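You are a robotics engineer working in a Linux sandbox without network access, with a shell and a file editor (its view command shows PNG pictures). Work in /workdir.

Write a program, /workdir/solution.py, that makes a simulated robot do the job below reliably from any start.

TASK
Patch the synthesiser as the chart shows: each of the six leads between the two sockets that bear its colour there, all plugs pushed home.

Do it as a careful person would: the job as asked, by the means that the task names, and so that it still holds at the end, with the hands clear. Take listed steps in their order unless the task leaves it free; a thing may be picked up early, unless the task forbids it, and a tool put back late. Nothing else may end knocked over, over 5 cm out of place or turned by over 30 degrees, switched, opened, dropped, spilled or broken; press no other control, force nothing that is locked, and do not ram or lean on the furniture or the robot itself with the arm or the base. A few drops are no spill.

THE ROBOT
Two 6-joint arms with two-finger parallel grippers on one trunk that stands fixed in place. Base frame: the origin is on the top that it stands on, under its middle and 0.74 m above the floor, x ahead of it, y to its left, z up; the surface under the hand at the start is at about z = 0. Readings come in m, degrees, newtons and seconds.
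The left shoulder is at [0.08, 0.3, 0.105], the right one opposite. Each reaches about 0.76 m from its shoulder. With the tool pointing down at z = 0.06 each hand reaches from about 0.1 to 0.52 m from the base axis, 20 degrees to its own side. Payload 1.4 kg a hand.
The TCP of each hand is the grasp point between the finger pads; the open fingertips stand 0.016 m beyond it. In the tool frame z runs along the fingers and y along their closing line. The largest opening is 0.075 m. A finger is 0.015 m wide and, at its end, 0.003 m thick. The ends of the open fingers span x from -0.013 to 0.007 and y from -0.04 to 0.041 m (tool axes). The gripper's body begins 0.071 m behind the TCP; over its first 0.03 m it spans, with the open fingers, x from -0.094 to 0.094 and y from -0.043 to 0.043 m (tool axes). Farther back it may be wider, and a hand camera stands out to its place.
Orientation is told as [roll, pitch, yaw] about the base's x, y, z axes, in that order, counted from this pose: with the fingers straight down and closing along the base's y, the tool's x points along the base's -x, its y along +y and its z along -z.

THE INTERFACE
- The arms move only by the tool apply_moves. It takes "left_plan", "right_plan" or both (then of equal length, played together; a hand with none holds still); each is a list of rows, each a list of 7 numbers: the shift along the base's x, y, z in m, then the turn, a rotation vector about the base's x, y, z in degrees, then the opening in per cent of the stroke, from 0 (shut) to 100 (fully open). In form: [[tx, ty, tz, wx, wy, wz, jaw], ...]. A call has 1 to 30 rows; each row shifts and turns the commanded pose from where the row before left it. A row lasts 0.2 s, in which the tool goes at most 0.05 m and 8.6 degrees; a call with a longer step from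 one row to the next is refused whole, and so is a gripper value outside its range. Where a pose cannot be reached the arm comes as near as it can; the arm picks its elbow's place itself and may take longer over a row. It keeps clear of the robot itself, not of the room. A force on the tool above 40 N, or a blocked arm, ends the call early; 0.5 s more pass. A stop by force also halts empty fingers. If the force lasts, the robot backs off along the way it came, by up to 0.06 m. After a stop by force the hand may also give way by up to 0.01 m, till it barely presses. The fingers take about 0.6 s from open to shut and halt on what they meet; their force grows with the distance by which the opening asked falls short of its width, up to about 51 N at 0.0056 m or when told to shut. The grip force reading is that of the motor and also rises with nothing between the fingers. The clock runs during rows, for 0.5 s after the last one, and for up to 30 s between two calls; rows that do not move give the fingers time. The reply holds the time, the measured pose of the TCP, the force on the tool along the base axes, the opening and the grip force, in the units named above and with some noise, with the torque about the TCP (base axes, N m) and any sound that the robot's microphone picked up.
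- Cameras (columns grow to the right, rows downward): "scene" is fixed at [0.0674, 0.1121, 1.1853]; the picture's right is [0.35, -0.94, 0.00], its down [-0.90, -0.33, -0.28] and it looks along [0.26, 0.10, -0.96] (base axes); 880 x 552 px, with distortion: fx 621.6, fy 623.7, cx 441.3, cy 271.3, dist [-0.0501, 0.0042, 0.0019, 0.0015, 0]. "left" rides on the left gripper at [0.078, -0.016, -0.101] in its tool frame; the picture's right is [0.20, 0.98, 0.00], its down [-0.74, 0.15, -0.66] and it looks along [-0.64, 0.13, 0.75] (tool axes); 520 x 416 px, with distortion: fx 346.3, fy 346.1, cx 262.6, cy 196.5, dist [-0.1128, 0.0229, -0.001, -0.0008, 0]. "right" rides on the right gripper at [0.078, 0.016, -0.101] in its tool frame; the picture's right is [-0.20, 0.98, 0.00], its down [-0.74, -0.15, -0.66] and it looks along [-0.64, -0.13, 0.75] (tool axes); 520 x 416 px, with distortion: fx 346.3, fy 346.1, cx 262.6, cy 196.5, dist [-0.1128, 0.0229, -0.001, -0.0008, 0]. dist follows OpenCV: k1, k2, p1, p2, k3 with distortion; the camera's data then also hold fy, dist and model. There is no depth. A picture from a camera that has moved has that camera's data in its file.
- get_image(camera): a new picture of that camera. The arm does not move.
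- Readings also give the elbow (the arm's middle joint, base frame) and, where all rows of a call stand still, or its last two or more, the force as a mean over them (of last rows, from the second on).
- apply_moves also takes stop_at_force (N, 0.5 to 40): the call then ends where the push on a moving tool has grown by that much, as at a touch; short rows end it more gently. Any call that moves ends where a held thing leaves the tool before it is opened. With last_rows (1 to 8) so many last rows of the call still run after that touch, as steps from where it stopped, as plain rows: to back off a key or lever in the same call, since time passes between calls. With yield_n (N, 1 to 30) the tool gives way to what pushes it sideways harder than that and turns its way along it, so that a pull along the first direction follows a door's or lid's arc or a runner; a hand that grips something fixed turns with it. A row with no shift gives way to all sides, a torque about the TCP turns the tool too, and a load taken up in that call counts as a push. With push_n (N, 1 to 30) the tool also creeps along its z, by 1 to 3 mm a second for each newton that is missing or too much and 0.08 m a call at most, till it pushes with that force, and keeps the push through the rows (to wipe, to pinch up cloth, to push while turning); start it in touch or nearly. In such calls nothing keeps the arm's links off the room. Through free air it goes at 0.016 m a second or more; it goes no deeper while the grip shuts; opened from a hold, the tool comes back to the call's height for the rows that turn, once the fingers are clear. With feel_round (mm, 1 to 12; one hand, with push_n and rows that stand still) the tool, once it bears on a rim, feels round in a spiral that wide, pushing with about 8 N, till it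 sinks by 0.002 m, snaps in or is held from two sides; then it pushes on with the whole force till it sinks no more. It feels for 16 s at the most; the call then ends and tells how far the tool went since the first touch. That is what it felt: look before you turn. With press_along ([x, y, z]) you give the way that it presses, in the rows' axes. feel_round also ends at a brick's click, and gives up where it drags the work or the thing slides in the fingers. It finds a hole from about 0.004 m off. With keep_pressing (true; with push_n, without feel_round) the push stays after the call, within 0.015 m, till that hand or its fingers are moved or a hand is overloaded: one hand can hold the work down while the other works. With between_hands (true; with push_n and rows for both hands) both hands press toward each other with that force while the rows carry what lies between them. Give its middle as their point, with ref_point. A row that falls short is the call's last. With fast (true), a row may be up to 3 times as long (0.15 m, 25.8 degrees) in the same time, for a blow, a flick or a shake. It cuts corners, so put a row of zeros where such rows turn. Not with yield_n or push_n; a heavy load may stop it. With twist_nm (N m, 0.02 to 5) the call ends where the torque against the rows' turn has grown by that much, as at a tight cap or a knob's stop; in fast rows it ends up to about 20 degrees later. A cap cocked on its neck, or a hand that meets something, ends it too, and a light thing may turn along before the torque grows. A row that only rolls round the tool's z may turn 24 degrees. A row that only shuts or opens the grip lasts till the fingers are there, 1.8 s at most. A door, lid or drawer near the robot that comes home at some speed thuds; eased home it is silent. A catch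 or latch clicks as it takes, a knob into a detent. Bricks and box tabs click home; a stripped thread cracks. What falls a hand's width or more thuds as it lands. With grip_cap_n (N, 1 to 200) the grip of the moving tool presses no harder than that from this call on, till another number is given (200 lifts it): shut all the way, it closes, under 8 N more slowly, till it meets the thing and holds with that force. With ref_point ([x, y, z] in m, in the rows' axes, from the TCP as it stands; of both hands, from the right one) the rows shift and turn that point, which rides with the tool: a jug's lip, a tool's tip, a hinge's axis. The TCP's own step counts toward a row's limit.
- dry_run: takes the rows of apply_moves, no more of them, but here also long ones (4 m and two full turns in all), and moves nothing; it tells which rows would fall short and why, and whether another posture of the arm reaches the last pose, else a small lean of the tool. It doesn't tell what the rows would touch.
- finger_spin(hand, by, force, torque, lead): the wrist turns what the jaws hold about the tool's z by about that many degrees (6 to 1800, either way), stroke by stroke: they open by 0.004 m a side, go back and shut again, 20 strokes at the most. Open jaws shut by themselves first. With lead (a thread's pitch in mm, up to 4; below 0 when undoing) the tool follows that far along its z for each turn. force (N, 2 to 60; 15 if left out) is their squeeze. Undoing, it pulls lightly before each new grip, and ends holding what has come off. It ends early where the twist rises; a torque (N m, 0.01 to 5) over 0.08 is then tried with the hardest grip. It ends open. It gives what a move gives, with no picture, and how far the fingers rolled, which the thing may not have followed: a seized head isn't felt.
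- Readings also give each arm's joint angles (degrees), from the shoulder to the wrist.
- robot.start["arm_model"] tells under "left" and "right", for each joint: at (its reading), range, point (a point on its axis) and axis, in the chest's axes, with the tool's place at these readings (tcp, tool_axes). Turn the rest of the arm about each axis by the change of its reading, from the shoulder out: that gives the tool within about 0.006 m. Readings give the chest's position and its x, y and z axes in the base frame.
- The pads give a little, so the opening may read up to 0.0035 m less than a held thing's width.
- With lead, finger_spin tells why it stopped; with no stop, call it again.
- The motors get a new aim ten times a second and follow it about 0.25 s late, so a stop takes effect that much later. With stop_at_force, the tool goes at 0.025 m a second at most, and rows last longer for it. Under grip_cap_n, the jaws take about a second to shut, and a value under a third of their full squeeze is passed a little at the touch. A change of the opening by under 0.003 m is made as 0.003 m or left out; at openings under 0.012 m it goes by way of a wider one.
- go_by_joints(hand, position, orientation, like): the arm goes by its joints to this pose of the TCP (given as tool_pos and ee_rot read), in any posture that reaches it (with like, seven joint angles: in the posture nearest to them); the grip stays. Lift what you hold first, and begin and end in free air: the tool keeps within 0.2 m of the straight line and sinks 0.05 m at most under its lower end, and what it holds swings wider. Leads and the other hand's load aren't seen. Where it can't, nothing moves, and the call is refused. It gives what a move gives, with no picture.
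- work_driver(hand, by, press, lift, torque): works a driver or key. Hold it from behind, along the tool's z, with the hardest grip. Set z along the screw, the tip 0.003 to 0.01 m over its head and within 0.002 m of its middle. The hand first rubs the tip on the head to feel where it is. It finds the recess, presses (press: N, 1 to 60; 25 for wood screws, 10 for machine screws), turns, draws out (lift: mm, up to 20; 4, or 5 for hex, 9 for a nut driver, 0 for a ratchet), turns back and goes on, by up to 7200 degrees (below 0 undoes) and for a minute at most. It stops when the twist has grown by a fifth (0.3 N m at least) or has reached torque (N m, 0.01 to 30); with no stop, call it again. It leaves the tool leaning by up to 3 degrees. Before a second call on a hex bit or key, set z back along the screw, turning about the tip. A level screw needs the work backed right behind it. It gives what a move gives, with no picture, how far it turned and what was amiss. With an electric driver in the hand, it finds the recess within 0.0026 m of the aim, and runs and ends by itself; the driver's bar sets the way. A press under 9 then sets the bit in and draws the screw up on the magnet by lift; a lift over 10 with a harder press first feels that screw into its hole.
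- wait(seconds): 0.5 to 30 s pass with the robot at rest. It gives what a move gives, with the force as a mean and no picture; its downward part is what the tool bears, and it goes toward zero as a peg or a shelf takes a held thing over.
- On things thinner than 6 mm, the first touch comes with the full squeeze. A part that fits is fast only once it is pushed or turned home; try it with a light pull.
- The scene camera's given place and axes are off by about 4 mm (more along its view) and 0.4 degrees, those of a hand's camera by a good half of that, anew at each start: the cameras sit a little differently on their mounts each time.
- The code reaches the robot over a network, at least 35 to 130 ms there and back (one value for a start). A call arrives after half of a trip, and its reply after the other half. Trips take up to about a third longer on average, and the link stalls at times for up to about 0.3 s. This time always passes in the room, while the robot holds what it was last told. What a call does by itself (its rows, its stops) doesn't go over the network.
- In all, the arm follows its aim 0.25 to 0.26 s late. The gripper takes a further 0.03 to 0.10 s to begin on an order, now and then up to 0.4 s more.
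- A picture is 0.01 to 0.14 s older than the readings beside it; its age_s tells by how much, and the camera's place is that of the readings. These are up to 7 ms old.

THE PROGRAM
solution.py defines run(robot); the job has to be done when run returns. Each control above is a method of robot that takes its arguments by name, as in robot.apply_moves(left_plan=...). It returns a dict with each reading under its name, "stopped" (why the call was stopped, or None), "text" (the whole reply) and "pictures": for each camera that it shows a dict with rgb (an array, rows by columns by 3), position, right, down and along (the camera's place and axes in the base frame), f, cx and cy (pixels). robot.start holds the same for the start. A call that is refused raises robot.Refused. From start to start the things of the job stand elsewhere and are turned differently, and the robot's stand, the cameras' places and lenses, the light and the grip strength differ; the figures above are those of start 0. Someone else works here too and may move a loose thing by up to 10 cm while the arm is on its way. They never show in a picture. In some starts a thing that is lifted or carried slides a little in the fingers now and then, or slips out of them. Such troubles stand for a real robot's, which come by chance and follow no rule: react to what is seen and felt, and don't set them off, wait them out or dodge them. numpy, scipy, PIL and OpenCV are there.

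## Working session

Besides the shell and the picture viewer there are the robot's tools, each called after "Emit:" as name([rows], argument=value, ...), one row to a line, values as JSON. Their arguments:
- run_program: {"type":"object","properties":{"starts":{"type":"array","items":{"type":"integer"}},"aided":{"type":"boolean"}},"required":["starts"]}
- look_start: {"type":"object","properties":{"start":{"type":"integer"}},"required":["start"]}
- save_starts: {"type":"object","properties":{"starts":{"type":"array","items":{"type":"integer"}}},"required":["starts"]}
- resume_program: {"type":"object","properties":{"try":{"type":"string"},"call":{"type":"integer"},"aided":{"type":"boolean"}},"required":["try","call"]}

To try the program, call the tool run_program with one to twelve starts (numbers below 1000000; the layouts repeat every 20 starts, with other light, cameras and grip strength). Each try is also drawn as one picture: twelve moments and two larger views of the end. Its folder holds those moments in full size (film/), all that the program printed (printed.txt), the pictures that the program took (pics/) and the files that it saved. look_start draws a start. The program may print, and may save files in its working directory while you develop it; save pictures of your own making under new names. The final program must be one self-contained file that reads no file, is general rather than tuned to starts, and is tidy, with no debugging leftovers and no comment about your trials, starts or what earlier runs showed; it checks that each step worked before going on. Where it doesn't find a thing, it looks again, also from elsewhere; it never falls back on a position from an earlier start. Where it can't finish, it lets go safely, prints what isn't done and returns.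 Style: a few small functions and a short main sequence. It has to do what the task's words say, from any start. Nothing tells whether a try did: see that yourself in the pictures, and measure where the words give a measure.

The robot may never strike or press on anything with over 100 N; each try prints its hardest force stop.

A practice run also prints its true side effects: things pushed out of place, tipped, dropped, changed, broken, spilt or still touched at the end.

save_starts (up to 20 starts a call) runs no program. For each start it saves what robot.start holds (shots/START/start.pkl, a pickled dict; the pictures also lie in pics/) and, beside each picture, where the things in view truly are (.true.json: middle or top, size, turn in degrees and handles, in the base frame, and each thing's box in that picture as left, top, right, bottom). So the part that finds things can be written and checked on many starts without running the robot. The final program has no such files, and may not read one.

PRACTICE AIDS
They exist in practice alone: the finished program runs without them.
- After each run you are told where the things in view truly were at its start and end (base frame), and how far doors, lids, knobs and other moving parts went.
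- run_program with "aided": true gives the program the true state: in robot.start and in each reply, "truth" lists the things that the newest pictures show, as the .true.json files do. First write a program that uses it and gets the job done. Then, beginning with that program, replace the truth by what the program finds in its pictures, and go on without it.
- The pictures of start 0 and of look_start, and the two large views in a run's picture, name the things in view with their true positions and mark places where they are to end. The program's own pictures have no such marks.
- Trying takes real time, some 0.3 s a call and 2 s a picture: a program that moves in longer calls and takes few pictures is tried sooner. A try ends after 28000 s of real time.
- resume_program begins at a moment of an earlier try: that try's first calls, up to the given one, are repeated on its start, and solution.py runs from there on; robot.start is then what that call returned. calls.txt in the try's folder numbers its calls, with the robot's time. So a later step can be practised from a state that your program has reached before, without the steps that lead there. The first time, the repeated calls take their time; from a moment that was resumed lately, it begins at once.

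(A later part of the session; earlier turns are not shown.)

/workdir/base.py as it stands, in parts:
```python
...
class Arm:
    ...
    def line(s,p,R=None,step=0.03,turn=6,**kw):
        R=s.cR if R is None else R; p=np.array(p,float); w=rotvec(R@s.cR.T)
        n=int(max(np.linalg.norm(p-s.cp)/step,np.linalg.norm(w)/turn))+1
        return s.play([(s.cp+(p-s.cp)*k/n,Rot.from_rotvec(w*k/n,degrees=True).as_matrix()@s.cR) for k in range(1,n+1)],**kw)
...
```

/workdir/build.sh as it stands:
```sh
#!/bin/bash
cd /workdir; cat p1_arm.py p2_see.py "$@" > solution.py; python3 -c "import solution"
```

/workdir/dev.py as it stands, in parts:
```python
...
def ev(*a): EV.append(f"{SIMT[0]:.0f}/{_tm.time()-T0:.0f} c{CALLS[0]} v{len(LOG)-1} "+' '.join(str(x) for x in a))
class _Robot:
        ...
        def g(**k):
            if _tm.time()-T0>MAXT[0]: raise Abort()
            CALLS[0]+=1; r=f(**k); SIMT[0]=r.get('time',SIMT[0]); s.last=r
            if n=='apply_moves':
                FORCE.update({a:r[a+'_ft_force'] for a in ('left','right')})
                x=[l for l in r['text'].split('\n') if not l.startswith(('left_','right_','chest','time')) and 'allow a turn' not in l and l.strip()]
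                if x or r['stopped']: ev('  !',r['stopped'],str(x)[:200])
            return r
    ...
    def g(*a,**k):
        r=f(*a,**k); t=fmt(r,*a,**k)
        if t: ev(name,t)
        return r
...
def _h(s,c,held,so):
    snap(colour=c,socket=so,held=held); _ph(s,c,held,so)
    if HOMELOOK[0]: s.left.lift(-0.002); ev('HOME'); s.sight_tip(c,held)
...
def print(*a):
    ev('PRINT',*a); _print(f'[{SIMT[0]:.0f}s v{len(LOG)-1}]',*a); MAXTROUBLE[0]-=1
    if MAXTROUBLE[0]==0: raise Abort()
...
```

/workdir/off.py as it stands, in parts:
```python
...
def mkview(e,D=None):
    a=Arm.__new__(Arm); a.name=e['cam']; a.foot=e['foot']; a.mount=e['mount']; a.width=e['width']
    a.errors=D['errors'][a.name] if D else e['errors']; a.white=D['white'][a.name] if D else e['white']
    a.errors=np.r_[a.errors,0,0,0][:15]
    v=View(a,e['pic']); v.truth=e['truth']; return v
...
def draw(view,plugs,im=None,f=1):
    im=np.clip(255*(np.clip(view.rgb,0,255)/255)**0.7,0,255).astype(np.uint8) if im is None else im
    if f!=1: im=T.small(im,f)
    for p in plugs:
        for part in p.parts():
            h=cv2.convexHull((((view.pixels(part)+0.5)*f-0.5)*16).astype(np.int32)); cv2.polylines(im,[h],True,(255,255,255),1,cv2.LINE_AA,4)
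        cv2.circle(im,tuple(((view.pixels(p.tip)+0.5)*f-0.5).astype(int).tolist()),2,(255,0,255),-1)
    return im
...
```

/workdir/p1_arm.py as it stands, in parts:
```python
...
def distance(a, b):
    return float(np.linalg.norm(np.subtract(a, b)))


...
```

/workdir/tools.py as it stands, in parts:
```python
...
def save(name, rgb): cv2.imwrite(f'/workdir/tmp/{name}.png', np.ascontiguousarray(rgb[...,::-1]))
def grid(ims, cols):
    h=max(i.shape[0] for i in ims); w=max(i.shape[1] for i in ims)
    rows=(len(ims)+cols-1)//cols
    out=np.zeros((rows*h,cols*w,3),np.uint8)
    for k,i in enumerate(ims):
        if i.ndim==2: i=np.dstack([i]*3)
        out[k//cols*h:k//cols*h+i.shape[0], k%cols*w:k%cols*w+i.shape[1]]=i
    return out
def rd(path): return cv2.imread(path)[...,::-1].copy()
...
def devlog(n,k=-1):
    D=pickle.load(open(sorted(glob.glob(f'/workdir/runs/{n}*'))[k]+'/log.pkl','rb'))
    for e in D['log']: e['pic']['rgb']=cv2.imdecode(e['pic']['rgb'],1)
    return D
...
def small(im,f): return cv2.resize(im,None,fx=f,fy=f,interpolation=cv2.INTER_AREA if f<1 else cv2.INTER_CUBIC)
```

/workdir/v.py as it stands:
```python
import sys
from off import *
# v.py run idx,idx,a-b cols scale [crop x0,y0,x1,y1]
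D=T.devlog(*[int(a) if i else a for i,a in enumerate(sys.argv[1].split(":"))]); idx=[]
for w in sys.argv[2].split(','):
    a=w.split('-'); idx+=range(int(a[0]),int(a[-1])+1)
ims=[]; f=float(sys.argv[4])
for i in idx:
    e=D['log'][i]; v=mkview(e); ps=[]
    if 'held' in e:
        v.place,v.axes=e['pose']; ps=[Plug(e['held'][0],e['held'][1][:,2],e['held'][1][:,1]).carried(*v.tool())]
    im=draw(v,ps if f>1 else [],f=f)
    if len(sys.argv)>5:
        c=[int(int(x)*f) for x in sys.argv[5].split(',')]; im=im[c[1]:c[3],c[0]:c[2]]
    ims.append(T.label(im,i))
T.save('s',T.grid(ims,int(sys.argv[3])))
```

Emit:
run_program(starts=[0,3,7,10], aided=true)

```text
start 0: the program ran to its end; ended at 150 s after 67 calls; force stops 0; side effects: patch lead red a is still touched; patch lead red is still touched; picture: runs/036_start0/film.png
truly, at the start (base frame, m): red lead middle [0.528, -0.11, 0.003]; red plug middle [0.421, -0.092, 0.006], turned 90.0 degrees; red plug middle [0.421, -0.128, 0.006], turned 90.0 degrees; yellow lead middle [0.336, 0.595, 0.012]; yellow plug middle [0.229, 0.611, 0.015], turned 91.0 degrees; yellow plug middle [0.229, 0.576, 0.015], turned 91.0 degrees; blue lead middle [0.601, -0.23, 0.004]; blue plug middle [0.509, -0.174, 0.006], turned 70.0 degrees; blue plug middle [0.494, -0.208, 0.006], turned 68.0 degrees; green lead middle [0.337, 0.525, 0.012]; green plug middle [0.23, 0.541, 0.015], turned 91.0 degrees; green plug middle [0.23, 0.506, 0.015], turned 91.0 degrees; purple lead middle [0.631, -0.237, 0.005]; purple plug middle [0.525, -0.266, 0.007], turned 118.0 degrees; purple plug middle [0.545, -0.306, 0.006], turned 121.0 degrees; orange lead middle [0.343, 0.065, 0.012]
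truly, at the end (base frame, m): red lead middle [0.434, -0.134, 0.115]; red plug middle [0.348, -0.1, 0.149], turned 139.0 degrees; red plug middle [0.352, -0.158, 0.014], turned 116.0 degrees; yellow lead middle [0.336, 0.595, 0.012]; yellow plug middle [0.229, 0.611, 0.015], turned 91.0 degrees; yellow plug middle [0.229, 0.576, 0.015], turned 91.0 degrees; blue lead middle [0.601, -0.23, 0.004]; blue plug middle [0.509, -0.174, 0.006], turned 70.0 degrees; blue plug middle [0.494, -0.208, 0.006], turned 68.0 degrees; green lead middle [0.337, 0.525, 0.012]; green plug middle [0.23, 0.541, 0.015], turned 91.0 degrees; green plug middle [0.23, 0.506, 0.015], turned 91.0 degrees; purple lead middle [0.631, -0.237, 0.005]; purple plug middle [0.525, -0.266, 0.007], turned 118.0 degrees; purple plug middle [0.545, -0.306, 0.006], turned 121.0 degrees; orange lead middle [0.343, 0.065, 0.012]
 if k not in('sightings','map')},job={k:v for k,v in j.__dict__.items() if k not in('left','right','arms','synth')},**kw))
                    ~~~~~~~~~^^^^^^^^^^^^^^^^^^^^^^^^^^^^^^^^^^^^^^^^^^^^^^^^^^^^^^^^^^^^^^^^^^^^^^^^^^^^^^^^^^^^^^^^^^^^^^^^^^^^^^^^^^^^^^^^^^^^^^^^^^^^^^^^^^^^^^^^^^^^^^^^^^^^^^^^^^^^^^^^^^^^^^^^^^^^^^^^^^^^^^^^^^^^^^^^^^^^^^^^^^^^^^^^^^^^^^^^^^^^^^^^^^^^^^^^^^^^^^^^^^^^^^^
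_pickle.PicklingError: Can't pickle <class '<run_path>.Plug'>: import of module '<run_path>' failed

plugged 0 views 25 calls 67 real 145

start 3: the program ran to its end; ended at 142 s after 60 calls; force stops 0; side effects: patch lead red a is still touched; patch lead red is still touched; picture: runs/036_start3/film.png
truly, at the start (base frame, m): red lead middle [0.469, -0.249, 0.003]; red plug middle [0.36, -0.244, 0.006], turned 97.0 degrees; red plug middle [0.364, -0.279, 0.006], turned 97.0 degrees; yellow lead middle [0.31, 0.45, 0.012]; yellow plug middle [0.203, 0.467, 0.015], turned 90.0 degrees; yellow plug middle [0.203, 0.433, 0.015], turned 90.0 degrees; blue lead middle [0.499, -0.32, 0.003]; blue plug middle [0.391, -0.316, 0.006], turned 97.0 degrees; blue plug middle [0.395, -0.351, 0.006], turned 97.0 degrees; green lead middle [0.31, 0.38, 0.012]; green plug middle [0.203, 0.397, 0.015], turned 90.0 degrees; purple lead middle [0.511, -0.45, 0.003]; purple plug middle [0.419, -0.392, 0.006], turned 67.0 degrees; purple plug middle [0.406, -0.425, 0.006], turned 67.0 degrees; orange lead middle [0.31, -0.08, 0.012]; orange plug middle [0.203, -0.063, 0.015], turned 90.0 degrees
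truly, at the end (base frame, m): red lead middle [0.403, -0.1, 0.09]; red plug middle [0.347, -0.101, 0.156], turned -170.0 degrees; red plug middle [0.384, -0.228, 0.009], turned -115.0 degrees; yellow lead middle [0.31, 0.45, 0.012]; yellow plug middle [0.203, 0.433, 0.015], turned 90.0 degrees; blue lead middle [0.499, -0.32, 0.003]; blue plug middle [0.391, -0.316, 0.006], turned 97.0 degrees; blue plug middle [0.395, -0.351, 0.006], turned 97.0 degrees; green lead middle [0.31, 0.38, 0.012]; green plug middle [0.203, 0.397, 0.015], turned 90.0 degrees; purple lead middle [0.511, -0.45, 0.003]; purple plug middle [0.419, -0.392, 0.006], turned 67.0 degrees; purple plug middle [0.406, -0.425, 0.006], turned 67.0 degrees; orange lead middle [0.31, -0.08, 0.012]; orange plug middle [0.203, -0.063, 0.015], turned 90.0 degrees; orange plug middle [0.203, -0.097, 0.015], turned 90.0 degrees
 if k not in('sightings','map')},job={k:v for k,v in j.__dict__.items() if k not in('left','right','arms','synth')},**kw))
                    ~~~~~~~~~^^^^^^^^^^^^^^^^^^^^^^^^^^^^^^^^^^^^^^^^^^^^^^^^^^^^^^^^^^^^^^^^^^^^^^^^^^^^^^^^^^^^^^^^^^^^^^^^^^^^^^^^^^^^^^^^^^^^^^^^^^^^^^^^^^^^^^^^^^^^^^^^^^^^^^^^^^^^^^^^^^^^^^^^^^^^^^^^^^^^^^^^^^^^^^^^^^^^^^^^^^^^^^^^^^^^^^^^^^^^^^^^^^^^^^^^^^^^^^^^^^^^^^^
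_pickle.PicklingError: Can't pickle <class '<run_path>.Plug'>: import of module '<run_path>' failed

plugged 0 views 22 calls 60 real 158

start 7: the program ran to its end; ended at 124 s after 55 calls; force stops 0; side effects: patch lead red b is still touched; patch lead red is still touched; picture: runs/036_start7/film.png
truly, at the start (base frame, m): red lead middle [0.498, -0.306, 0.003]; red plug middle [0.391, -0.286, 0.006], turned 89.0 degrees; red plug middle [0.39, -0.321, 0.006], turned 89.0 degrees; yellow lead middle [0.337, 0.403, 0.012]; yellow plug middle [0.229, 0.418, 0.015], turned 91.0 degrees; yellow plug middle [0.23, 0.383, 0.015], turned 91.0 degrees; blue lead middle [0.629, -0.351, 0.003]; blue plug middle [0.521, -0.363, 0.006], turned 106.0 degrees; blue plug middle [0.531, -0.397, 0.006], turned 106.0 degrees; green lead middle [0.338, 0.333, 0.012]; green plug middle [0.23, 0.348, 0.015], turned 91.0 degrees; green plug middle [0.231, 0.313, 0.015], turned 91.0 degrees; purple lead middle [0.549, -0.429, 0.003]; purple plug middle [0.447, -0.465, 0.006], turned 119.0 degrees; purple plug middle [0.463, -0.495, 0.006], turned 118.0 degrees; orange lead middle [0.346, -0.127, 0.012]
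truly, at the end (base frame, m): red lead middle [0.433, -0.143, 0.113]; red plug middle [0.395, -0.239, 0.019], turned 67.0 degrees; red plug middle [0.349, -0.101, 0.153], turned 139.0 degrees; yellow lead middle [0.337, 0.403, 0.012]; yellow plug middle [0.229, 0.418, 0.015], turned 91.0 degrees; yellow plug middle [0.23, 0.383, 0.015], turned 91.0 degrees; blue lead middle [0.629, -0.351, 0.003]; blue plug middle [0.521, -0.363, 0.006], turned 106.0 degrees; blue plug middle [0.531, -0.397, 0.006], turned 106.0 degrees; green lead middle [0.338, 0.333, 0.012]; green plug middle [0.23, 0.348, 0.015], turned 91.0 degrees; green plug middle [0.231, 0.313, 0.015], turned 91.0 degrees; purple lead middle [0.549, -0.429, 0.003]; purple plug middle [0.447, -0.465, 0.006], turned 119.0 degrees; purple plug middle [0.463, -0.495, 0.006], turned 118.0 degrees; orange lead middle [0.346, -0.127, 0.012]
 if k not in('sightings','map')},job={k:v for k,v in j.__dict__.items() if k not in('left','right','arms','synth')},**kw))
                    ~~~~~~~~~^^^^^^^^^^^^^^^^^^^^^^^^^^^^^^^^^^^^^^^^^^^^^^^^^^^^^^^^^^^^^^^^^^^^^^^^^^^^^^^^^^^^^^^^^^^^^^^^^^^^^^^^^^^^^^^^^^^^^^^^^^^^^^^^^^^^^^^^^^^^^^^^^^^^^^^^^^^^^^^^^^^^^^^^^^^^^^^^^^^^^^^^^^^^^^^^^^^^^^^^^^^^^^^^^^^^^^^^^^^^^^^^^^^^^^^^^^^^^^^^^^^^^^^
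_pickle.PicklingError: Can't pickle <class '<run_path>.Plug'>: import of module '<run_path>' failed

plugged 0 views 20 calls 55 real 139

start 10: the program ran to its end; ended at 134 s after 58 calls; force stops 0; side effects: patch lead red b is still touched; patch lead red is still touched; picture: runs/036_start10/film.png
truly, at the start (base frame, m): red lead middle [0.558, -0.152, 0.003]; red plug middle [0.449, -0.148, 0.006], turned 97.0 degrees; red plug middle [0.454, -0.183, 0.006], turned 97.0 degrees; yellow lead middle [0.325, 0.549, 0.012]; yellow plug middle [0.218, 0.563, 0.015], turned 92.0 degrees; yellow plug middle [0.219, 0.528, 0.015], turned 92.0 degrees; blue lead middle [0.487, -0.213, 0.003]; blue plug middle [0.38, -0.188, 0.006], turned 92.0 degrees; blue plug middle [0.381, -0.223, 0.006], turned 92.0 degrees; green lead middle [0.328, 0.479, 0.012]; green plug middle [0.22, 0.493, 0.015], turned 92.0 degrees; green plug middle [0.221, 0.458, 0.015], turned 92.0 degrees; purple lead middle [0.495, -0.307, 0.003]; purple plug middle [0.387, -0.315, 0.006], turned 104.0 degrees; purple plug middle [0.395, -0.349, 0.006], turned 104.0 degrees; orange lead middle [0.343, 0.019, 0.012]
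truly, at the end (base frame, m): red lead middle [0.452, -0.11, 0.142]; red plug middle [0.424, -0.14, 0.02], turned 58.0 degrees; red plug middle [0.348, -0.103, 0.155], turned 136.0 degrees; yellow lead middle [0.325, 0.549, 0.012]; yellow plug middle [0.218, 0.563, 0.015], turned 92.0 degrees; yellow plug middle [0.219, 0.528, 0.015], turned 92.0 degrees; blue lead middle [0.4, -0.118, 0.011]; blue plug middle [0.313, -0.177, 0.006], turned -75.0 degrees; blue plug middle [0.369, -0.215, 0.006], turned -17.0 degrees; green lead middle [0.328, 0.479, 0.012]; green plug middle [0.22, 0.493, 0.015], turned 92.0 degrees; green plug middle [0.221, 0.458, 0.015], turned 92.0 degrees; purple lead middle [0.495, -0.307, 0.003]; purple plug middle [0.387, -0.315, 0.006], turned 104.0 degrees; purple plug middle [0.395, -0.349, 0.006], turned 104.0 degrees; orange plug middle [0.236, 0.033, 0.015], turned 92.0 degrees
 if k not in('sightings','map')},job={k:v for k,v in j.__dict__.items() if k not in('left','right','arms','synth')},**kw))
                    ~~~~~~~~~^^^^^^^^^^^^^^^^^^^^^^^^^^^^^^^^^^^^^^^^^^^^^^^^^^^^^^^^^^^^^^^^^^^^^^^^^^^^^^^^^^^^^^^^^^^^^^^^^^^^^^^^^^^^^^^^^^^^^^^^^^^^^^^^^^^^^^^^^^^^^^^^^^^^^^^^^^^^^^^^^^^^^^^^^^^^^^^^^^^^^^^^^^^^^^^^^^^^^^^^^^^^^^^^^^^^^^^^^^^^^^^^^^^^^^^^^^^^^^^^^^^^^^^
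_pickle.PicklingError: Can't pickle <class '<run_path>.Plug'>: import of module '<run_path>' failed

plugged 0 views 21 calls 58 real 147
```

```bash
cd /workdir; sed -i 's/snap(colour=c,socket=so,held=held)/snap(colour=c,socket=so,held=(held.middle,held.axes))/' dev.py; ./build.sh p3_plan.py p4_job.py dev.py; for s in 10 0; do cut -c1-170 runs/036_start$s/ev.txt; done
```

```text
61/53 c25 v10 pair_up {'red': [(0, 0), (1, 0)], 'yellow': [(0, 1), (3, 0)], 'blue': [(1, 1), (4, 0)], 'green': [(2, 2), (4, 1)], 'purple': [(3, 1), (5, 1)], 'orange': [(4
94/85 c38 v16 loose_plugs red [ 450. -151.    7.] h-174 d3; [ 454. -185.    6.] h-174 d2
94/86 c38 v16 loose_plugs purple [ 387. -317.    7.] h-162 d8; [ 396. -352.    7.] h-164 d6
94/86 c38 v16 loose_plugs blue [ 382. -225.    6.] h-178 d4; [ 381. -190.    6.] h-178 d4
94/87 c38 v16 loose_plugs red [ 450. -151.    7.] h-174 d3; [ 454. -185.    6.] h-174 d2
94/87 c38 v16 ----- start red (1, 0)
98/90 c40 v17 loose_plugs red [ 454. -182.    6.] h-174 d-1; [ 449. -148.    6.] h-173 d-1
102/94 c42 v18 fit_loose_plug [ 454. -182.    6.] h-174 d-2 m0.86
108/99 c44 v19 refit_close [ 453. -182.    6.] h-173 d-2 m0.82
112/103 c47 v19 grip right w0.0022
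113/105 c48 v19 take right a114 l0 w0.0022
113/105 c48 v19 best_meetings span181 [ 350. -100.  150.] h-131 d21
122/125 c52 v20 refit_held l d[ 6.4 -1.6 -2.4] m0.89
126/133 c55 v20 grip left w0.0112
127/135 c56 v20   ! None ['heard: thud']
65/56 c29 v12 pair_up None
69/60 c31 v13 pair_up None
73/65 c33 v14 pair_up {'red': [(0, 0), (1, 0)], 'yellow': [(0, 1), (3, 0)], 'blue': [(1, 1), (4, 0)], 'green': [(2, 2), (4, 1)], 'purple': [(3, 1), (5, 1)], 'orange': [(5
107/97 c46 v20 loose_plugs red [429. -96.   9.] h177 d16; [ 429. -130.    7.] h177 d8
107/98 c46 v20 loose_plugs blue [ 502. -211.    6.] h157 d1; [ 516. -178.    5.] h160 d-1
107/98 c46 v20 loose_plugs red [429. -96.   9.] h177 d16; [ 429. -130.    7.] h177 d8
107/98 c46 v20 ----- start red (1, 0)
110/102 c48 v21 loose_plugs red [ 427. -127.    8.] h180 d12; [428. -92.   9.] h179 d15
120/110 c51 v22 fit_loose_plug [424. -93.  11.] h-179 d-1 m0.76
125/113 c53 v23 refit_close [422. -96.   9.] h180 d-1 m0.81
128/116 c56 v23 grip right w0.0021
130/117 c57 v23 take right a114 l0 w0.0021
130/118 c57 v23 best_meetings span164 [ 350. -100.  150.] h-130 d18
140/129 c61 v24 refit_held l d[0.8 0.  0.3] m0.93
144/135 c64 v24 grip left w0.0111
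```

Emit:
run_program(starts=[0,3,7,10], aided=true)

```text
start 0: the program ran to its end; ended at 481 s after 211 calls; force stops 0; side effects: patch lead yellow a is still touched; picture: runs/037_start0/film.png
truly, at the start (base frame, m): red lead middle [0.528, -0.11, 0.003]; red plug middle [0.421, -0.092, 0.006], turned 90.0 degrees; red plug middle [0.421, -0.128, 0.006], turned 90.0 degrees; yellow lead middle [0.336, 0.595, 0.012]; yellow plug middle [0.229, 0.611, 0.015], turned 91.0 degrees; yellow plug middle [0.229, 0.576, 0.015], turned 91.0 degrees; blue lead middle [0.601, -0.23, 0.004]; blue plug middle [0.509, -0.174, 0.006], turned 70.0 degrees; blue plug middle [0.494, -0.208, 0.006], turned 68.0 degrees; green lead middle [0.337, 0.525, 0.012]; green plug middle [0.23, 0.541, 0.015], turned 91.0 degrees; green plug middle [0.23, 0.506, 0.015], turned 91.0 degrees; purple lead middle [0.631, -0.237, 0.005]; purple plug middle [0.525, -0.266, 0.007], turned 118.0 degrees; purple plug middle [0.545, -0.306, 0.006], turned 121.0 degrees; orange lead middle [0.343, 0.065, 0.012]
truly, at the end (base frame, m): red lead middle [0.452, 0.35, 0.051]; red plug middle [0.382, 0.354, 0.072], turned -170.0 degrees; yellow lead middle [0.384, 0.453, 0.089]; yellow plug middle [0.347, 0.355, 0.151], turned 89.0 degrees; blue lead middle [0.601, -0.23, 0.004]; blue plug middle [0.509, -0.174, 0.006], turned 70.0 degrees; blue plug middle [0.494, -0.208, 0.006], turned 68.0 degrees; purple lead middle [0.631, -0.237, 0.005]; purple plug middle [0.525, -0.266, 0.007], turned 118.0 degrees; purple plug middle [0.545, -0.306, 0.006], turned 121.0 degrees; orange lead middle [0.343, 0.065, 0.012]; patch tune knob middle [0.428, 0.355, 0.068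], turned to 91.0 degrees (shut 0.0, open 270.0); patch tempo knob middle [0.427, 0.401, 0.068], turned to 60.0 degrees (shut 0.0, open 270.0); patch rate knob middle [0.429, 0.309, 0.068], turned to 122.0 degrees (shut 0.0, open 270.0); patch synthesiser middle [0.367, 0.285, 0.036], turned -89.0 degrees; patch decay knob middle [0.429, 0.263, 0.068], turned to 153.0 degrees (shut 0.0, open 270.0)
truly, parts that move: patch tune knob turns from 0 (shut) to 270 (open) degrees: 91 at the start, 91 to 91 on the way, 91 at the end; patch tempo knob turns from 0 (shut) to 270 (open) degrees: 60 at the start, 60 to 60 on the way, 60 at the end; patch rate knob turns from 0 (shut) to 270 (open) degrees: 122 at the start, 122 to 122 on the way, 122 at the end; patch decay knob turns from 0 (shut) to 270 (open) degrees: 153 at the start, 153 to 153 on the way, 153 at the end
[284s v44] Socket (0, 0): neither hand can get at the plug.
[299s v46] Socket (0, 0): neither hand can get at the plug.
[307s v48] Socket (0, 0): neither hand can get at the plug.
[315s v50] Socket (0, 0): neither hand can get at the plug.
[323s v52] Socket (0, 0): neither hand can get at the plug.
[481s v74] Socket (0, 1): the right hand did not get hold of the plug.
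ABORT
plugged 1 views 75 calls 211 real 378

start 3: the program ran to its end; ended at 238 s after 114 calls; force stops 0; side effects: patch lead red a is still touched; picture: runs/037_start3/film.png
truly, at the start (base frame, m): red lead middle [0.469, -0.249, 0.003]; red plug middle [0.36, -0.244, 0.006], turned 97.0 degrees; red plug middle [0.364, -0.279, 0.006], turned 97.0 degrees; yellow lead middle [0.31, 0.45, 0.012]; yellow plug middle [0.203, 0.467, 0.015], turned 90.0 degrees; yellow plug middle [0.203, 0.433, 0.015], turned 90.0 degrees; blue lead middle [0.499, -0.32, 0.003]; blue plug middle [0.391, -0.316, 0.006], turned 97.0 degrees; blue plug middle [0.395, -0.351, 0.006], turned 97.0 degrees; green lead middle [0.31, 0.38, 0.012]; green plug middle [0.203, 0.397, 0.015], turned 90.0 degrees; purple lead middle [0.511, -0.45, 0.003]; purple plug middle [0.419, -0.392, 0.006], turned 67.0 degrees; purple plug middle [0.406, -0.425, 0.006], turned 67.0 degrees; orange lead middle [0.31, -0.08, 0.012]; orange plug middle [0.203, -0.063, 0.015], turned 90.0 degrees
truly, at the end (base frame, m): red lead middle [0.467, -0.247, 0.008]; red plug middle [0.358, -0.245, 0.028], turned 99.0 degrees; red plug middle [0.364, -0.279, 0.006], turned 97.0 degrees; yellow lead middle [0.31, 0.45, 0.012]; yellow plug middle [0.203, 0.433, 0.015], turned 90.0 degrees; blue lead middle [0.499, -0.32, 0.003]; blue plug middle [0.391, -0.316, 0.006], turned 97.0 degrees; blue plug middle [0.395, -0.351, 0.006], turned 97.0 degrees; green lead middle [0.31, 0.38, 0.012]; green plug middle [0.203, 0.397, 0.015], turned 90.0 degrees; purple lead middle [0.511, -0.45, 0.003]; purple plug middle [0.419, -0.392, 0.006], turned 67.0 degrees; purple plug middle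 [0.406, -0.425, 0.006], turned 67.0 degrees; orange lead middle [0.31, -0.08, 0.012]; orange plug middle [0.203, -0.063, 0.015], turned 90.0 degrees; orange plug middle [0.203, -0.097, 0.015], turned 90.0 degrees
[112s v20] Socket (1, 0): the right fingers closed to 0.0105 m, not on the plug.
[137s v23] Socket (1, 0): the right fingers closed to 0.0109 m, not on the plug.
[162s v26] Socket (1, 0): the right fingers closed to 0.0109 m, not on the plug.
[188s v29] Socket (1, 0): the right fingers closed to 0.0109 m, not on the plug.
[212s v32] Socket (1, 0): the right fingers closed to 0.0109 m, not on the plug.
[238s v35] Socket (0, 0): the right fingers closed to 0.0109 m, not on the plug.
ABORT
plugged 0 views 36 calls 114 real 182

start 7: the program ran to its end; ended at 846 s after 497 calls; force stops 0; side effects: patch lead purple a is still touched; picture: runs/037_start7/film.png
truly, at the start (base frame, m): red lead middle [0.498, -0.306, 0.003]; red plug middle [0.391, -0.286, 0.006], turned 89.0 degrees; red plug middle [0.39, -0.321, 0.006], turned 89.0 degrees; yellow lead middle [0.337, 0.403, 0.012]; yellow plug middle [0.229, 0.418, 0.015], turned 91.0 degrees; yellow plug middle [0.23, 0.383, 0.015], turned 91.0 degrees; blue lead middle [0.629, -0.351, 0.003]; blue plug middle [0.521, -0.363, 0.006], turned 106.0 degrees; blue plug middle [0.531, -0.397, 0.006], turned 106.0 degrees; green lead middle [0.338, 0.333, 0.012]; green plug middle [0.23, 0.348, 0.015], turned 91.0 degrees; green plug middle [0.231, 0.313, 0.015], turned 91.0 degrees; purple lead middle [0.549, -0.429, 0.003]; purple plug middle [0.447, -0.465, 0.006], turned 119.0 degrees; purple plug middle [0.463, -0.495, 0.006], turned 118.0 degrees; orange lead middle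 [0.346, -0.127, 0.012]
truly, at the end (base frame, m): red lead middle [0.352, 0.181, 0.083]; red plug middle [0.383, 0.208, 0.072], turned -104.0 degrees; red plug middle [0.384, 0.162, 0.072], turned 152.0 degrees; yellow lead middle [0.401, 0.14, 0.1]; yellow plug middle [0.347, 0.207, 0.072], turned 70.0 degrees; yellow plug middle [0.385, 0.07, 0.072], turned 31.0 degrees; blue lead middle [0.366, 0.078, 0.106]; blue plug middle [0.386, 0.024, 0.072], turned 124.0 degrees; green lead middle [0.338, 0.332, 0.012]; green plug middle [0.231, 0.347, 0.015], turned 92.0 degrees; green plug middle [0.231, 0.313, 0.015], turned 91.0 degrees; purple lead middle [0.388, -0.121, 0.053]; purple plug middle [0.424, -0.279, 0.031], turned 84.0 degrees; purple plug middle [0.351, -0.023, 0.072], turned 130.0 degrees; orange lead middle [0.346, -0.127, 0.012]; orange plug middle [0.238, -0.112, 0.015], turned 91.0 degrees
[210s v36] Socket (0, 0): the right hand did not get hold of the plug.
[668s v102] Socket (5, 1): the right fingers closed to 0.0101 m, not on the plug.
[770s v114] Socket (3, 1): the right fingers closed to 0.0109 m, not on the plug.
[795s v117] Socket (3, 1): the right fingers closed to 0.0107 m, not on the plug.
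[821s v120] Socket (3, 1): the right fingers closed to 0.0107 m, not on the plug.
[846s v123] Socket (3, 1): the right fingers closed to 0.0107 m, not on the plug.
ABORT
plugged 7 views 124 calls 497 real 1057

start 10: the program ran to its end; ended at 1395 s after 893 calls; force stops 0; side effects: patch synth was pushed out of place; patch lead green b is still touched; patch lead green is still touched; picture: runs/037_start10/film.png
truly, at the start (base frame, m): red lead middle [0.558, -0.152, 0.003]; red plug middle [0.449, -0.148, 0.006], turned 97.0 degrees; red plug middle [0.454, -0.183, 0.006], turned 97.0 degrees; yellow lead middle [0.325, 0.549, 0.012]; yellow plug middle [0.218, 0.563, 0.015], turned 92.0 degrees; yellow plug middle [0.219, 0.528, 0.015], turned 92.0 degrees; blue lead middle [0.487, -0.213, 0.003]; blue plug middle [0.38, -0.188, 0.006], turned 92.0 degrees; blue plug middle [0.381, -0.223, 0.006], turned 92.0 degrees; green lead middle [0.328, 0.479, 0.012]; green plug middle [0.22, 0.493, 0.015], turned 92.0 degrees; green plug middle [0.221, 0.458, 0.015], turned 92.0 degrees; purple lead middle [0.495, -0.307, 0.003]; purple plug middle [0.387, -0.315, 0.006], turned 104.0 degrees; purple plug middle [0.395, -0.349, 0.006], turned 104.0 degrees; orange lead middle [0.343, 0.019, 0.012]
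truly, at the end (base frame, m): red lead middle [0.527, -0.031, 0.088]; red plug middle [0.48, -0.018, 0.072], turned 154.0 degrees; red plug middle [0.462, -0.06, 0.071], turned 157.0 degrees; yellow lead middle [0.468, -0.099, 0.085]; yellow plug middle [0.447, -0.003, 0.073], turned -107.0 degrees; blue lead middle [0.421, -0.163, 0.126]; blue plug middle [0.429, -0.045, 0.071], turned -90.0 degrees; green lead middle [0.365, 0.248, 0.04]; green plug middle [0.268, 0.3, 0.015], turned -134.0 degrees; green plug middle [0.306, 0.262, 0.033], turned -98.0 degrees; purple lead middle [0.341, -0.179, 0.08]; purple plug middle [0.355, -0.214, 0.065], turned 119.0 degrees; orange lead middle [0.403, -0.21, 0.149]; orange plug middle [0.341, -0.158, 0.067], turned 37.0 degrees; orange plug middle [0.388, -0.228, 0.065], turned 52.0 degrees; synthesiser board middle [0.334, 0.239, 0.004], turned -88.0 degrees
[752s v121] Socket (3, 1): the right hand did not get hold of the plug.
[830s v130] Socket (3, 1): the right hand did not get hold of the plug.
[871s v133] Socket (3, 1): the left fingers closed to 0.0 m, not on the plug.
[893s v136] Socket (3, 1): the left fingers closed to 0.0 m, not on the plug.
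ABORT
plugged 10 views 200 calls 893 real 2102
```

```bash
cd /workdir; cat > sum.py <<'E'
import sys,glob,re
for d in sorted(glob.glob(f'/workdir/runs/{sys.argv[1]}*')):
    print('##',d.split('/')[-1]); line=''; home=False
    try: L=open(d+'/ev.txt').read().split('\n')
    except Exception: continue
    for l in L:
        w=l.split()
        if len(w)<4: continue
        k=w[3]; r=re.sub(r'\s+',' ',re.sub(r'\[\s+','[',' '.join(w[4:]))).replace('. ',' ').replace('.]',']').replace(' ]',']')
        if k=='-----': line=f"{w[1]} {r[6:].replace(', ','')}:"
        elif k=='refit_close': line+=f" {w[2]}{r}"
        elif k=='take': line+=f" {r[0].upper()}{r.split(' ',1)[1].replace('w0.0','w').replace(' ','')}"
        elif k=='best_ferry': line+=f" F{w[4]}"
        elif k=='best_meetings': line+=' M'+w[4][4:]
        elif k=='refit_held':
            m=[float(x) for x in re.search(r'\[([^\]]*)\]',r).group(1).split()]
            if max(map(abs,m))>4 or float(w[-1][1:])<0.7: line+=f" {w[2]}{w[4]}({m[0]:.0f},{m[1]:.0f},{m[2]:.0f}){w[-1]}"
        elif k=='grip' and not(w[5] in('w0.0109','w0.011','w0.0108','w0.0111') or 0.0017<float(w[5][1:])<0.0024): line+=f" {w[4][0]}{w[5].replace('0.0','')}"
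        elif k=='HOME': home=True
        elif k=='held_plug':
            t=re.search(r'T(\d+)/',r); m=[[float(x) for x in g.split()] for g in re.findall(r'\[([^\]]*)\]',r)]
            if home: line+=f" H({m[1][0]:.1f},{m[1][1]:.1f},{m[1][2]:.0f})"+('?' if 'NOLOC' in r else ''); home=False
            elif 'PANEL' in r: line+=f"|({m[1][0]:.1f},{m[1][1]:.1f})"+(f"T{t.group(1)}" if t else '')
            else: line+='.' if 'NOLOC' not in r else '?'
        elif k=='rock':
            n=len(w)-7
            if w[4]=='14': line+=f"{w[6].split('/')[0]}" if n else 'X'
            else: line+=f" {'push' if float(w[4])>0 else 'pull'}{n}{'' if w[-1]=='True' else '!'}"
        elif k=='!' and 'snap' not in r: line+=' <'+r.replace("None ['heard: ",'').replace("']",'')[:50]+'>'
        elif k=='PRINT': print(line,'\n    !!',w[1],w[2],r.split(': ',1)[-1]); line='   '
        elif k=='plug_in': print(line,'=>',w[-3][0],w[0]); line=''
    if line.strip(): print(line)
E
python3 sum.py 037_start7; python3 sum.py 037_start10
```

```text
## 037_start7
c35 red (10): v18[391 -322 6] h178 d-2 m0.83 Ra114l0w019 M240....-1.9|(-0.7,-0.4)T1..-5.6 push2 H(2.0,-0.2,-14) => T 151/178
c80 red (00): v30[424 -111 29] h-86 d41 m0.44 La-30l12w11 M149 v31l(-2,3,-0)m0.54 v32r(-3,0,1)m0.64 rw107 v33l(-3,4,-1)m0.55 v34r(-2,-0,-0)m0.66 rw106 v35l(-3,4,-1)m0.50 v36r(-2,-1,-0)m0.67 
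    !! c116 v36 the right hand did not get hold of the plug.
    v39[217 37 22] h-102 d30 m0.86 La-65l0w11 M149 v40l(-2,0,1)m0.66 v41r(1,-1,-2)m0.57 rw v42l(-2,2,1)m0.63 rw v44l(-2,2,1)m0.63 rw017 v46l(-6,2,3)m0.88 lw107....4.0|(1.3,1.3)T3....-4.5 push2 H(-4.5,1.0,-7) => T 330/404
c207 yellow (01): v62[231 418 16] h-179 d-5 m0.84 La100l0w11 M229 v64r(3,-0,-1)m0.69..-1.9|(-0.7,-0.6)T1..-5.4 push2 H(2.2,0.2,-14) => T 428/545
c257 yellow (30): v74[289 314 21] h138 d26 m0.92 lw151 La70l0w151 M148 v76r(4,-1,2)m0.67 lw146....-4.2 push2 H(2.1,-0.6,-13) => T 509/652
c306 blue (40): v85[531 -400 6] h-165 d-1 m0.86 Ra114l0w019 M346...-3.8 push6 H(1.0,-0.5,-14) => T 576/743
c346 blue (11): v93[468 -200 12] h-63 d1 m0.87 Ra114l0w019 M100....-6.2 push4 H(1.9,-0.4,-15) => T 645/858
c387 purple (51): v102[447 -464 6] h-152 d-2 m0.81 rw101 
    !! c398 v102 the right fingers closed to 0.0101 m, not on the plug.
    v105[463 -496 7] h-152 d-2 m0.77 Ra114l0w019 M401....-5.1 push11 H(4.2,-3.8,-16) => T 744/988
c447 purple (31): v114[422 -261 16] h-82 d12 m0.73 
    !! c458 v114 the right fingers closed to 0.0109 m, not on the plug.
    v117[425 -267 16] h-88 d16 m0.73 rw107 
    !! c471 v117 the right fingers closed to 0.0107 m, not on the plug.
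    v120[429 -272 13] h-89 d12 m0.71 rw107 
    !! c484 v120 the right fingers closed to 0.0107 m, not on the plug.
    v123[428 -275 12] h-88 d10 m0.72 rw107 
    !! c497 v123 the right fingers closed to 0.0107 m, not on the plug.
## 037_start10
c38 red (10): v19[454 -182 6] h-173 d-2 m0.85 Ra114l0w022 M181 v20l(8,-1,-1)m0.95 <thud>..-4.0 push2 H(1.6,0.5,-14) => T 148/156
c71 red (00): v28[497 180 16] h-75 d14 m0.84 La-65l0w109 M186 v29l(-0,2,0)m0.65 v30r(-3,-1,-1)m0.45 lw112....-7.8 push1 H(1.7,0.7,-14) => T 240/265
c133 yellow (01): v42[220 532 16] h-178 d-3 m0.86 La90l0w109 M288 rw016 lw112..-1.0|(-1.0,0.2)T5...-2.9|(-3.2,-0.7)T6....6.6|(6.1,2.4)T6..0.1|(0.2,0.3)T5..-0.3|(-0.4,1.8)T5..-0.4|(0.7,-1.5)T6...-4.5 push7 H(-0.8,0.1,-10) => T 398/503
c235 yellow (30): v73[324 501 21] h127 d18 m0.87 lw112 La70l0w112 M184 lw112....0.6|(3.1,-1.4)T1..-4.1 push2 H(0.7,0.2,-14) => T 484/630
c291 blue (40): v87[374 -209 8] h-107 d2 m0.81 Ra114l0w019 M162 lw112...-6.2 push2 H(0.3,0.3,-12) => T 547/707
c327 blue (11): v95[428 18 23] h-119 d18 m0.94 lw154 La80l12w154 M97 lw15....-5.6 push2 H(2.6,0.9,-15) => T 629/832
c377 purple (51): v106[395 -348 10] h-167 d-1 m0.82 Ra114l0w019 M259 v107l(5,-1,-1)m0.96....-5.3 push2 H(0.9,-0.0,-13) => T 690/913
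c415 purple (31): v115[365 -125 18] h-84 d6 m0.81 La-65l0w109 M93 v117r(6,6,7)m0.93 v119r(5,5,5)m0.90 v121r(5,5,5)m0.92 
    !! c453 v121 the right hand did not get hold of the plug.
    v124[192 6 24] h-53 d14 m0.90 La-75l0w109 M117 v126r(-2,-2,-2)m0.65 rw v128r(-4,-3,-4)m0.64 rw v129l(-2,4,1)m0.78 v130r(-4,-3,-4)m0.63 rw 
    !! c497 v130 the right hand did not get hold of the plug.
    v133[221 6 28] h132 d32 m0.89 lw 
    !! c514 v133 the left fingers closed to 0.0 m, not on the plug.
    v136[216 0 21] h133 d-1 m0.91 lw 
    !! c526 v136 the left fingers closed to 0.0 m, not on the plug.
    v139[217 -1 22] h134 d-0 m0.91 La90l0w109 M93...-7.6 push3 H(1.9,-0.1,-14) => T 969/1241
c574 orange (42): v149[238 34 17] h-179 d0 m0.90 La90l0w109 M153....-0.2|(-0.6,-0.1)..-3.3 push2 H(2.7,-0.2,-15) => T 1053/1380
c629 orange (50): v163[265 19 20] h-148 d11 m0.89 lw112 La80l0w112 M91 v165r(4,1,0)m0.68....-1.0|(-1.6,0.2)..??-7.8 push2 H(2.9,-0.7,-15) => T 1144/1540
c691 green (22): v179[222 460 16] h-178 d-3 m0.92 La100l0w109 M260 lw112????-9.5 push29! pull4???-13.4 push29! pull4????-13.1 push29! pull4????-11.1
```

View /workdir/runs/037_start10/film.png

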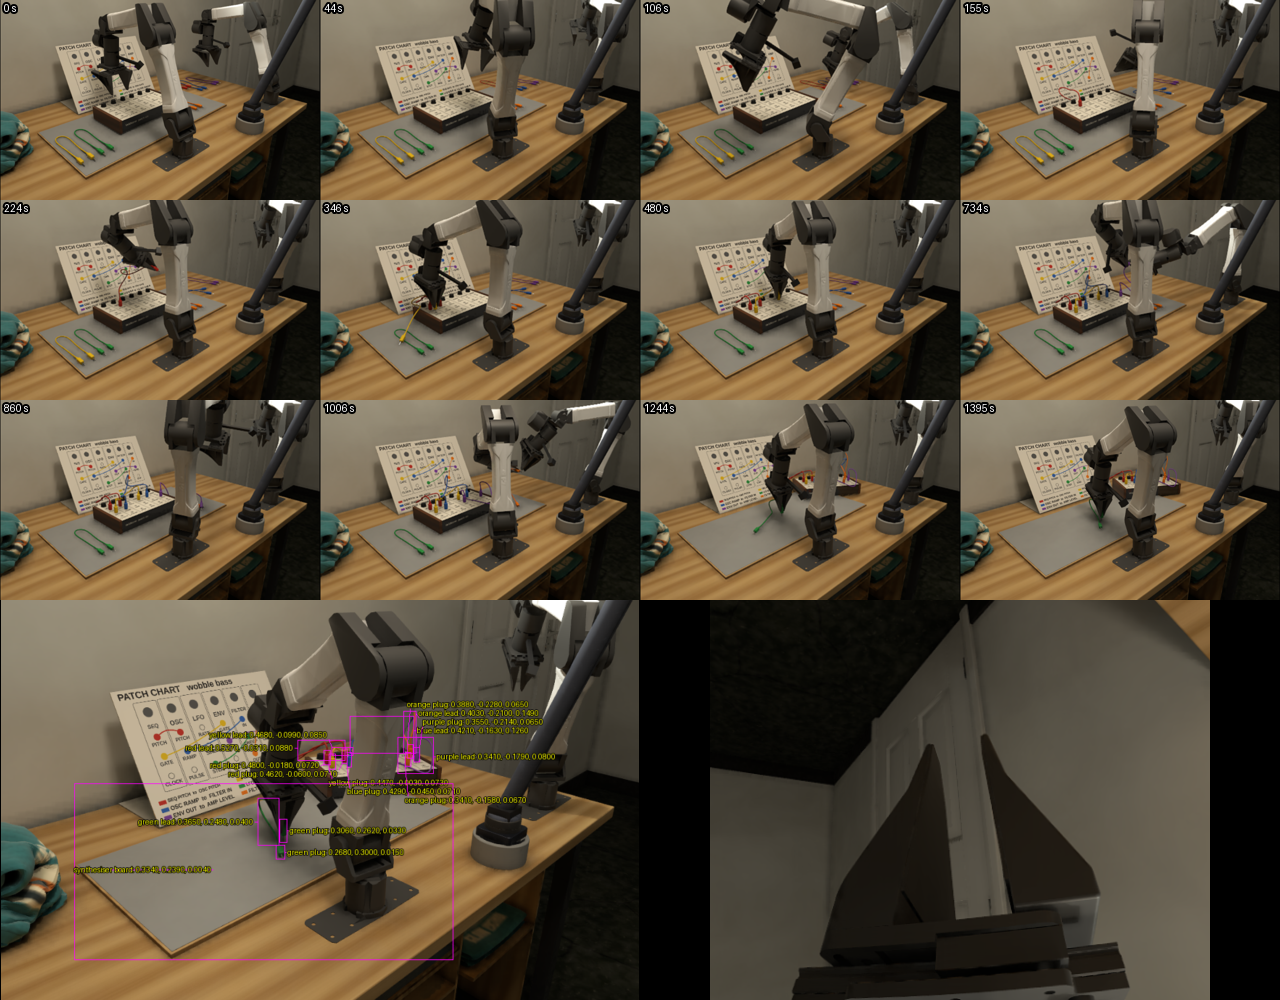

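```bash
cd /workdir; cat > sy.py <<'E'
import sys
from off import *
D=T.devlog(sys.argv[1]); last=None
for i,e in enumerate(D['log']):
    for t in e['truth'] or []:
        if t['name'].startswith('patch synth'):
            c=np.array(t['centre'])
            if last is None or distance(c,last)>0.0015: print(i,e['call'],e['tag'],c,t.get('yaw')); last=c
E
for s in 10 7; do python3 sy.py 037_start$s; done; grep -n "c69[0-9]\|c7[0-2][0-9] " runs/037_start10/ev.txt | cut -c1-150 | tail -14; python3 v.py 037_start10 176,180,181,182,183,184 3 0.8
```

```text
301:1152/1548 c694 v177 loose_plugs green [223. 461.  18.] h-178 d15; [221. 497.  18.] h-179 d15
302:1158/1554 c696 v178 fit_loose_plug [222. 461.  16.] h-178 d-3 m0.90
303:1164/1557 c698 v179 refit_close [222. 460.  16.] h-178 d-3 m0.92
304:1168/1561 c701 v179 grip left w0.0109
305:1169/1563 c702 v179 take left a100 l0 w0.0109
306:1169/1564 c702 v179 best_meetings span260 [350. 350. 190.] h-163 d46 [350. 350. 190.] h-41 d2
307:1182/1582 c707 v180 refit_held l d[0.1 1.2 0.1] m0.81
308:1182/1584 c708 v181 refit_held r d[1.6 0.4 0.2] m0.86
309:1187/1587 c711 v181 grip right w0.0109
310:1191/1592 c715 v182 refit_held l d[0.1 1.2 0.1] m0.81
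311:1191/1593 c716 v183 refit_held r d[-0.9 -0.7 -0.7] m0.84
312:1196/1597 c719 v183 grip right w0.0019
313:1211/1621 c726 v184 refit_held l d[ 0.3  1.1 -3.4] m0.97
314:1216/1631 c729 v184 grip left w0.0112
```

View /workdir/tmp/s.png

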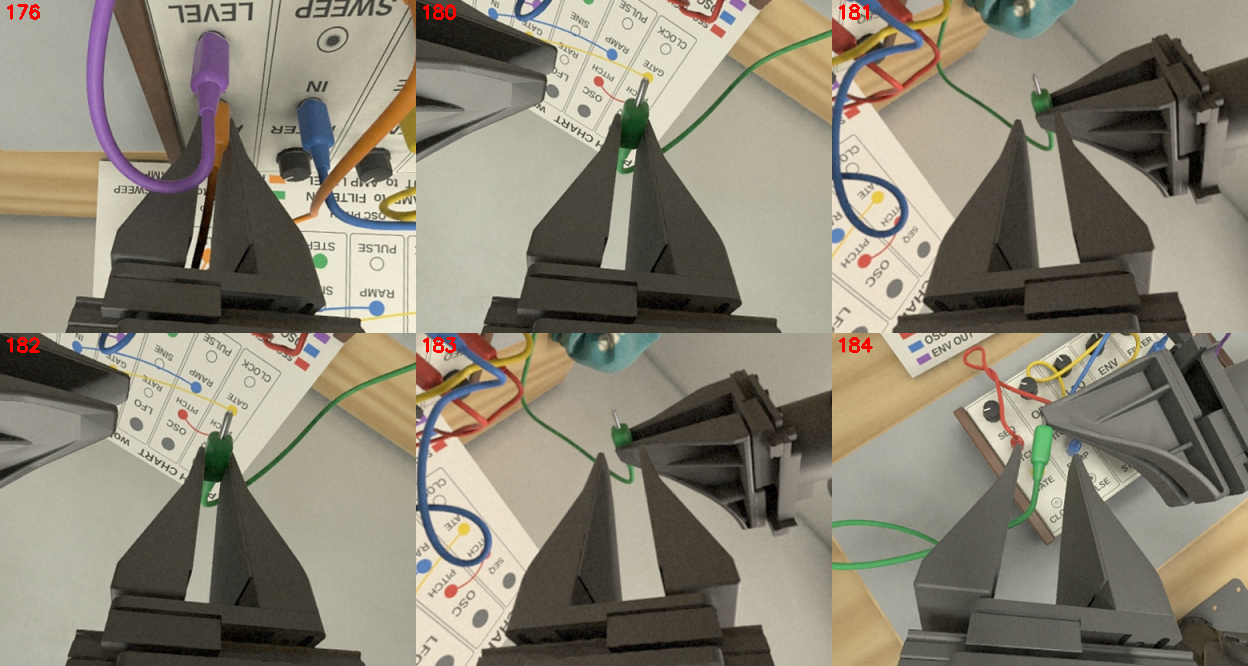

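```bash
cd /workdir; ls runs/037_start10/film runs/037_start7/film | tr '\n' ' '; python3 - <<'E'
from off import *
D=T.devlog('037_start10')
for i in (158,177,178):
    print(i,[ (t['name'],t['centre'],t.get('size')) for t in D['log'][i]['truth'] if 'lead' in t['name']])
import glob
f=sorted(glob.glob('runs/037_start10/film/*'))
ims=[T.rd(p) for p in (f[8],f[9])]; print(ims[0].shape)
D7=T.devlog('037_start7')
T.save('s',T.grid([T.small(i[60:330,120:480],1.5) for i in ims]+[draw(mkview(D['log'][i]),[]) for i in (158,160)],2))
E
```

```text
runs/037_start10/film: 00_0s.png 01_44s.png 02_106s.png 03_155s.png 04_224s.png 05_346s.png 06_480s.png 07_734s.png 08_860s.png 09_1006s.png 10_1244s.png 11_1395s.png  runs/037_start7/film: 00_0s.png 01_31s.png 02_76s.png 03_105s.png 04_151s.png 05_195s.png 06_270s.png 07_337s.png 08_472s.png 09_585s.png 10_765s.png 11_846s.png 158 [('red lead', [0.437, 0.339, 0.087], None), ('yellow lead', [0.398, 0.277, 0.087], None), ('blue lead', [0.386, 0.256, 0.123], None), ('green lead', [0.327, 0.479, 0.012], None), ('purple lead', [0.321, 0.154, 0.087], None), ('orange lead', [0.359, 0.106, 0.078], None)]
177 [('red lead', [0.437, 0.339, 0.087], None), ('yellow lead', [0.398, 0.277, 0.087], None), ('blue lead', [0.386, 0.256, 0.123], None), ('green lead', [0.327, 0.479, 0.012], None), ('purple lead', [0.321, 0.154, 0.086], None), ('orange lead', [0.398, 0.176, 0.131], None)]
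178 [('red lead', [0.437, 0.339, 0.087], None), ('yellow lead', [0.398, 0.277, 0.087], None), ('blue lead', [0.386, 0.256, 0.123], None), ('green lead', [0.327, 0.479, 0.012], None), ('purple lead', [0.321, 0.154, 0.086], None), ('orange lead', [0.398, 0.176, 0.131], None)]
(400, 640, 3)
```

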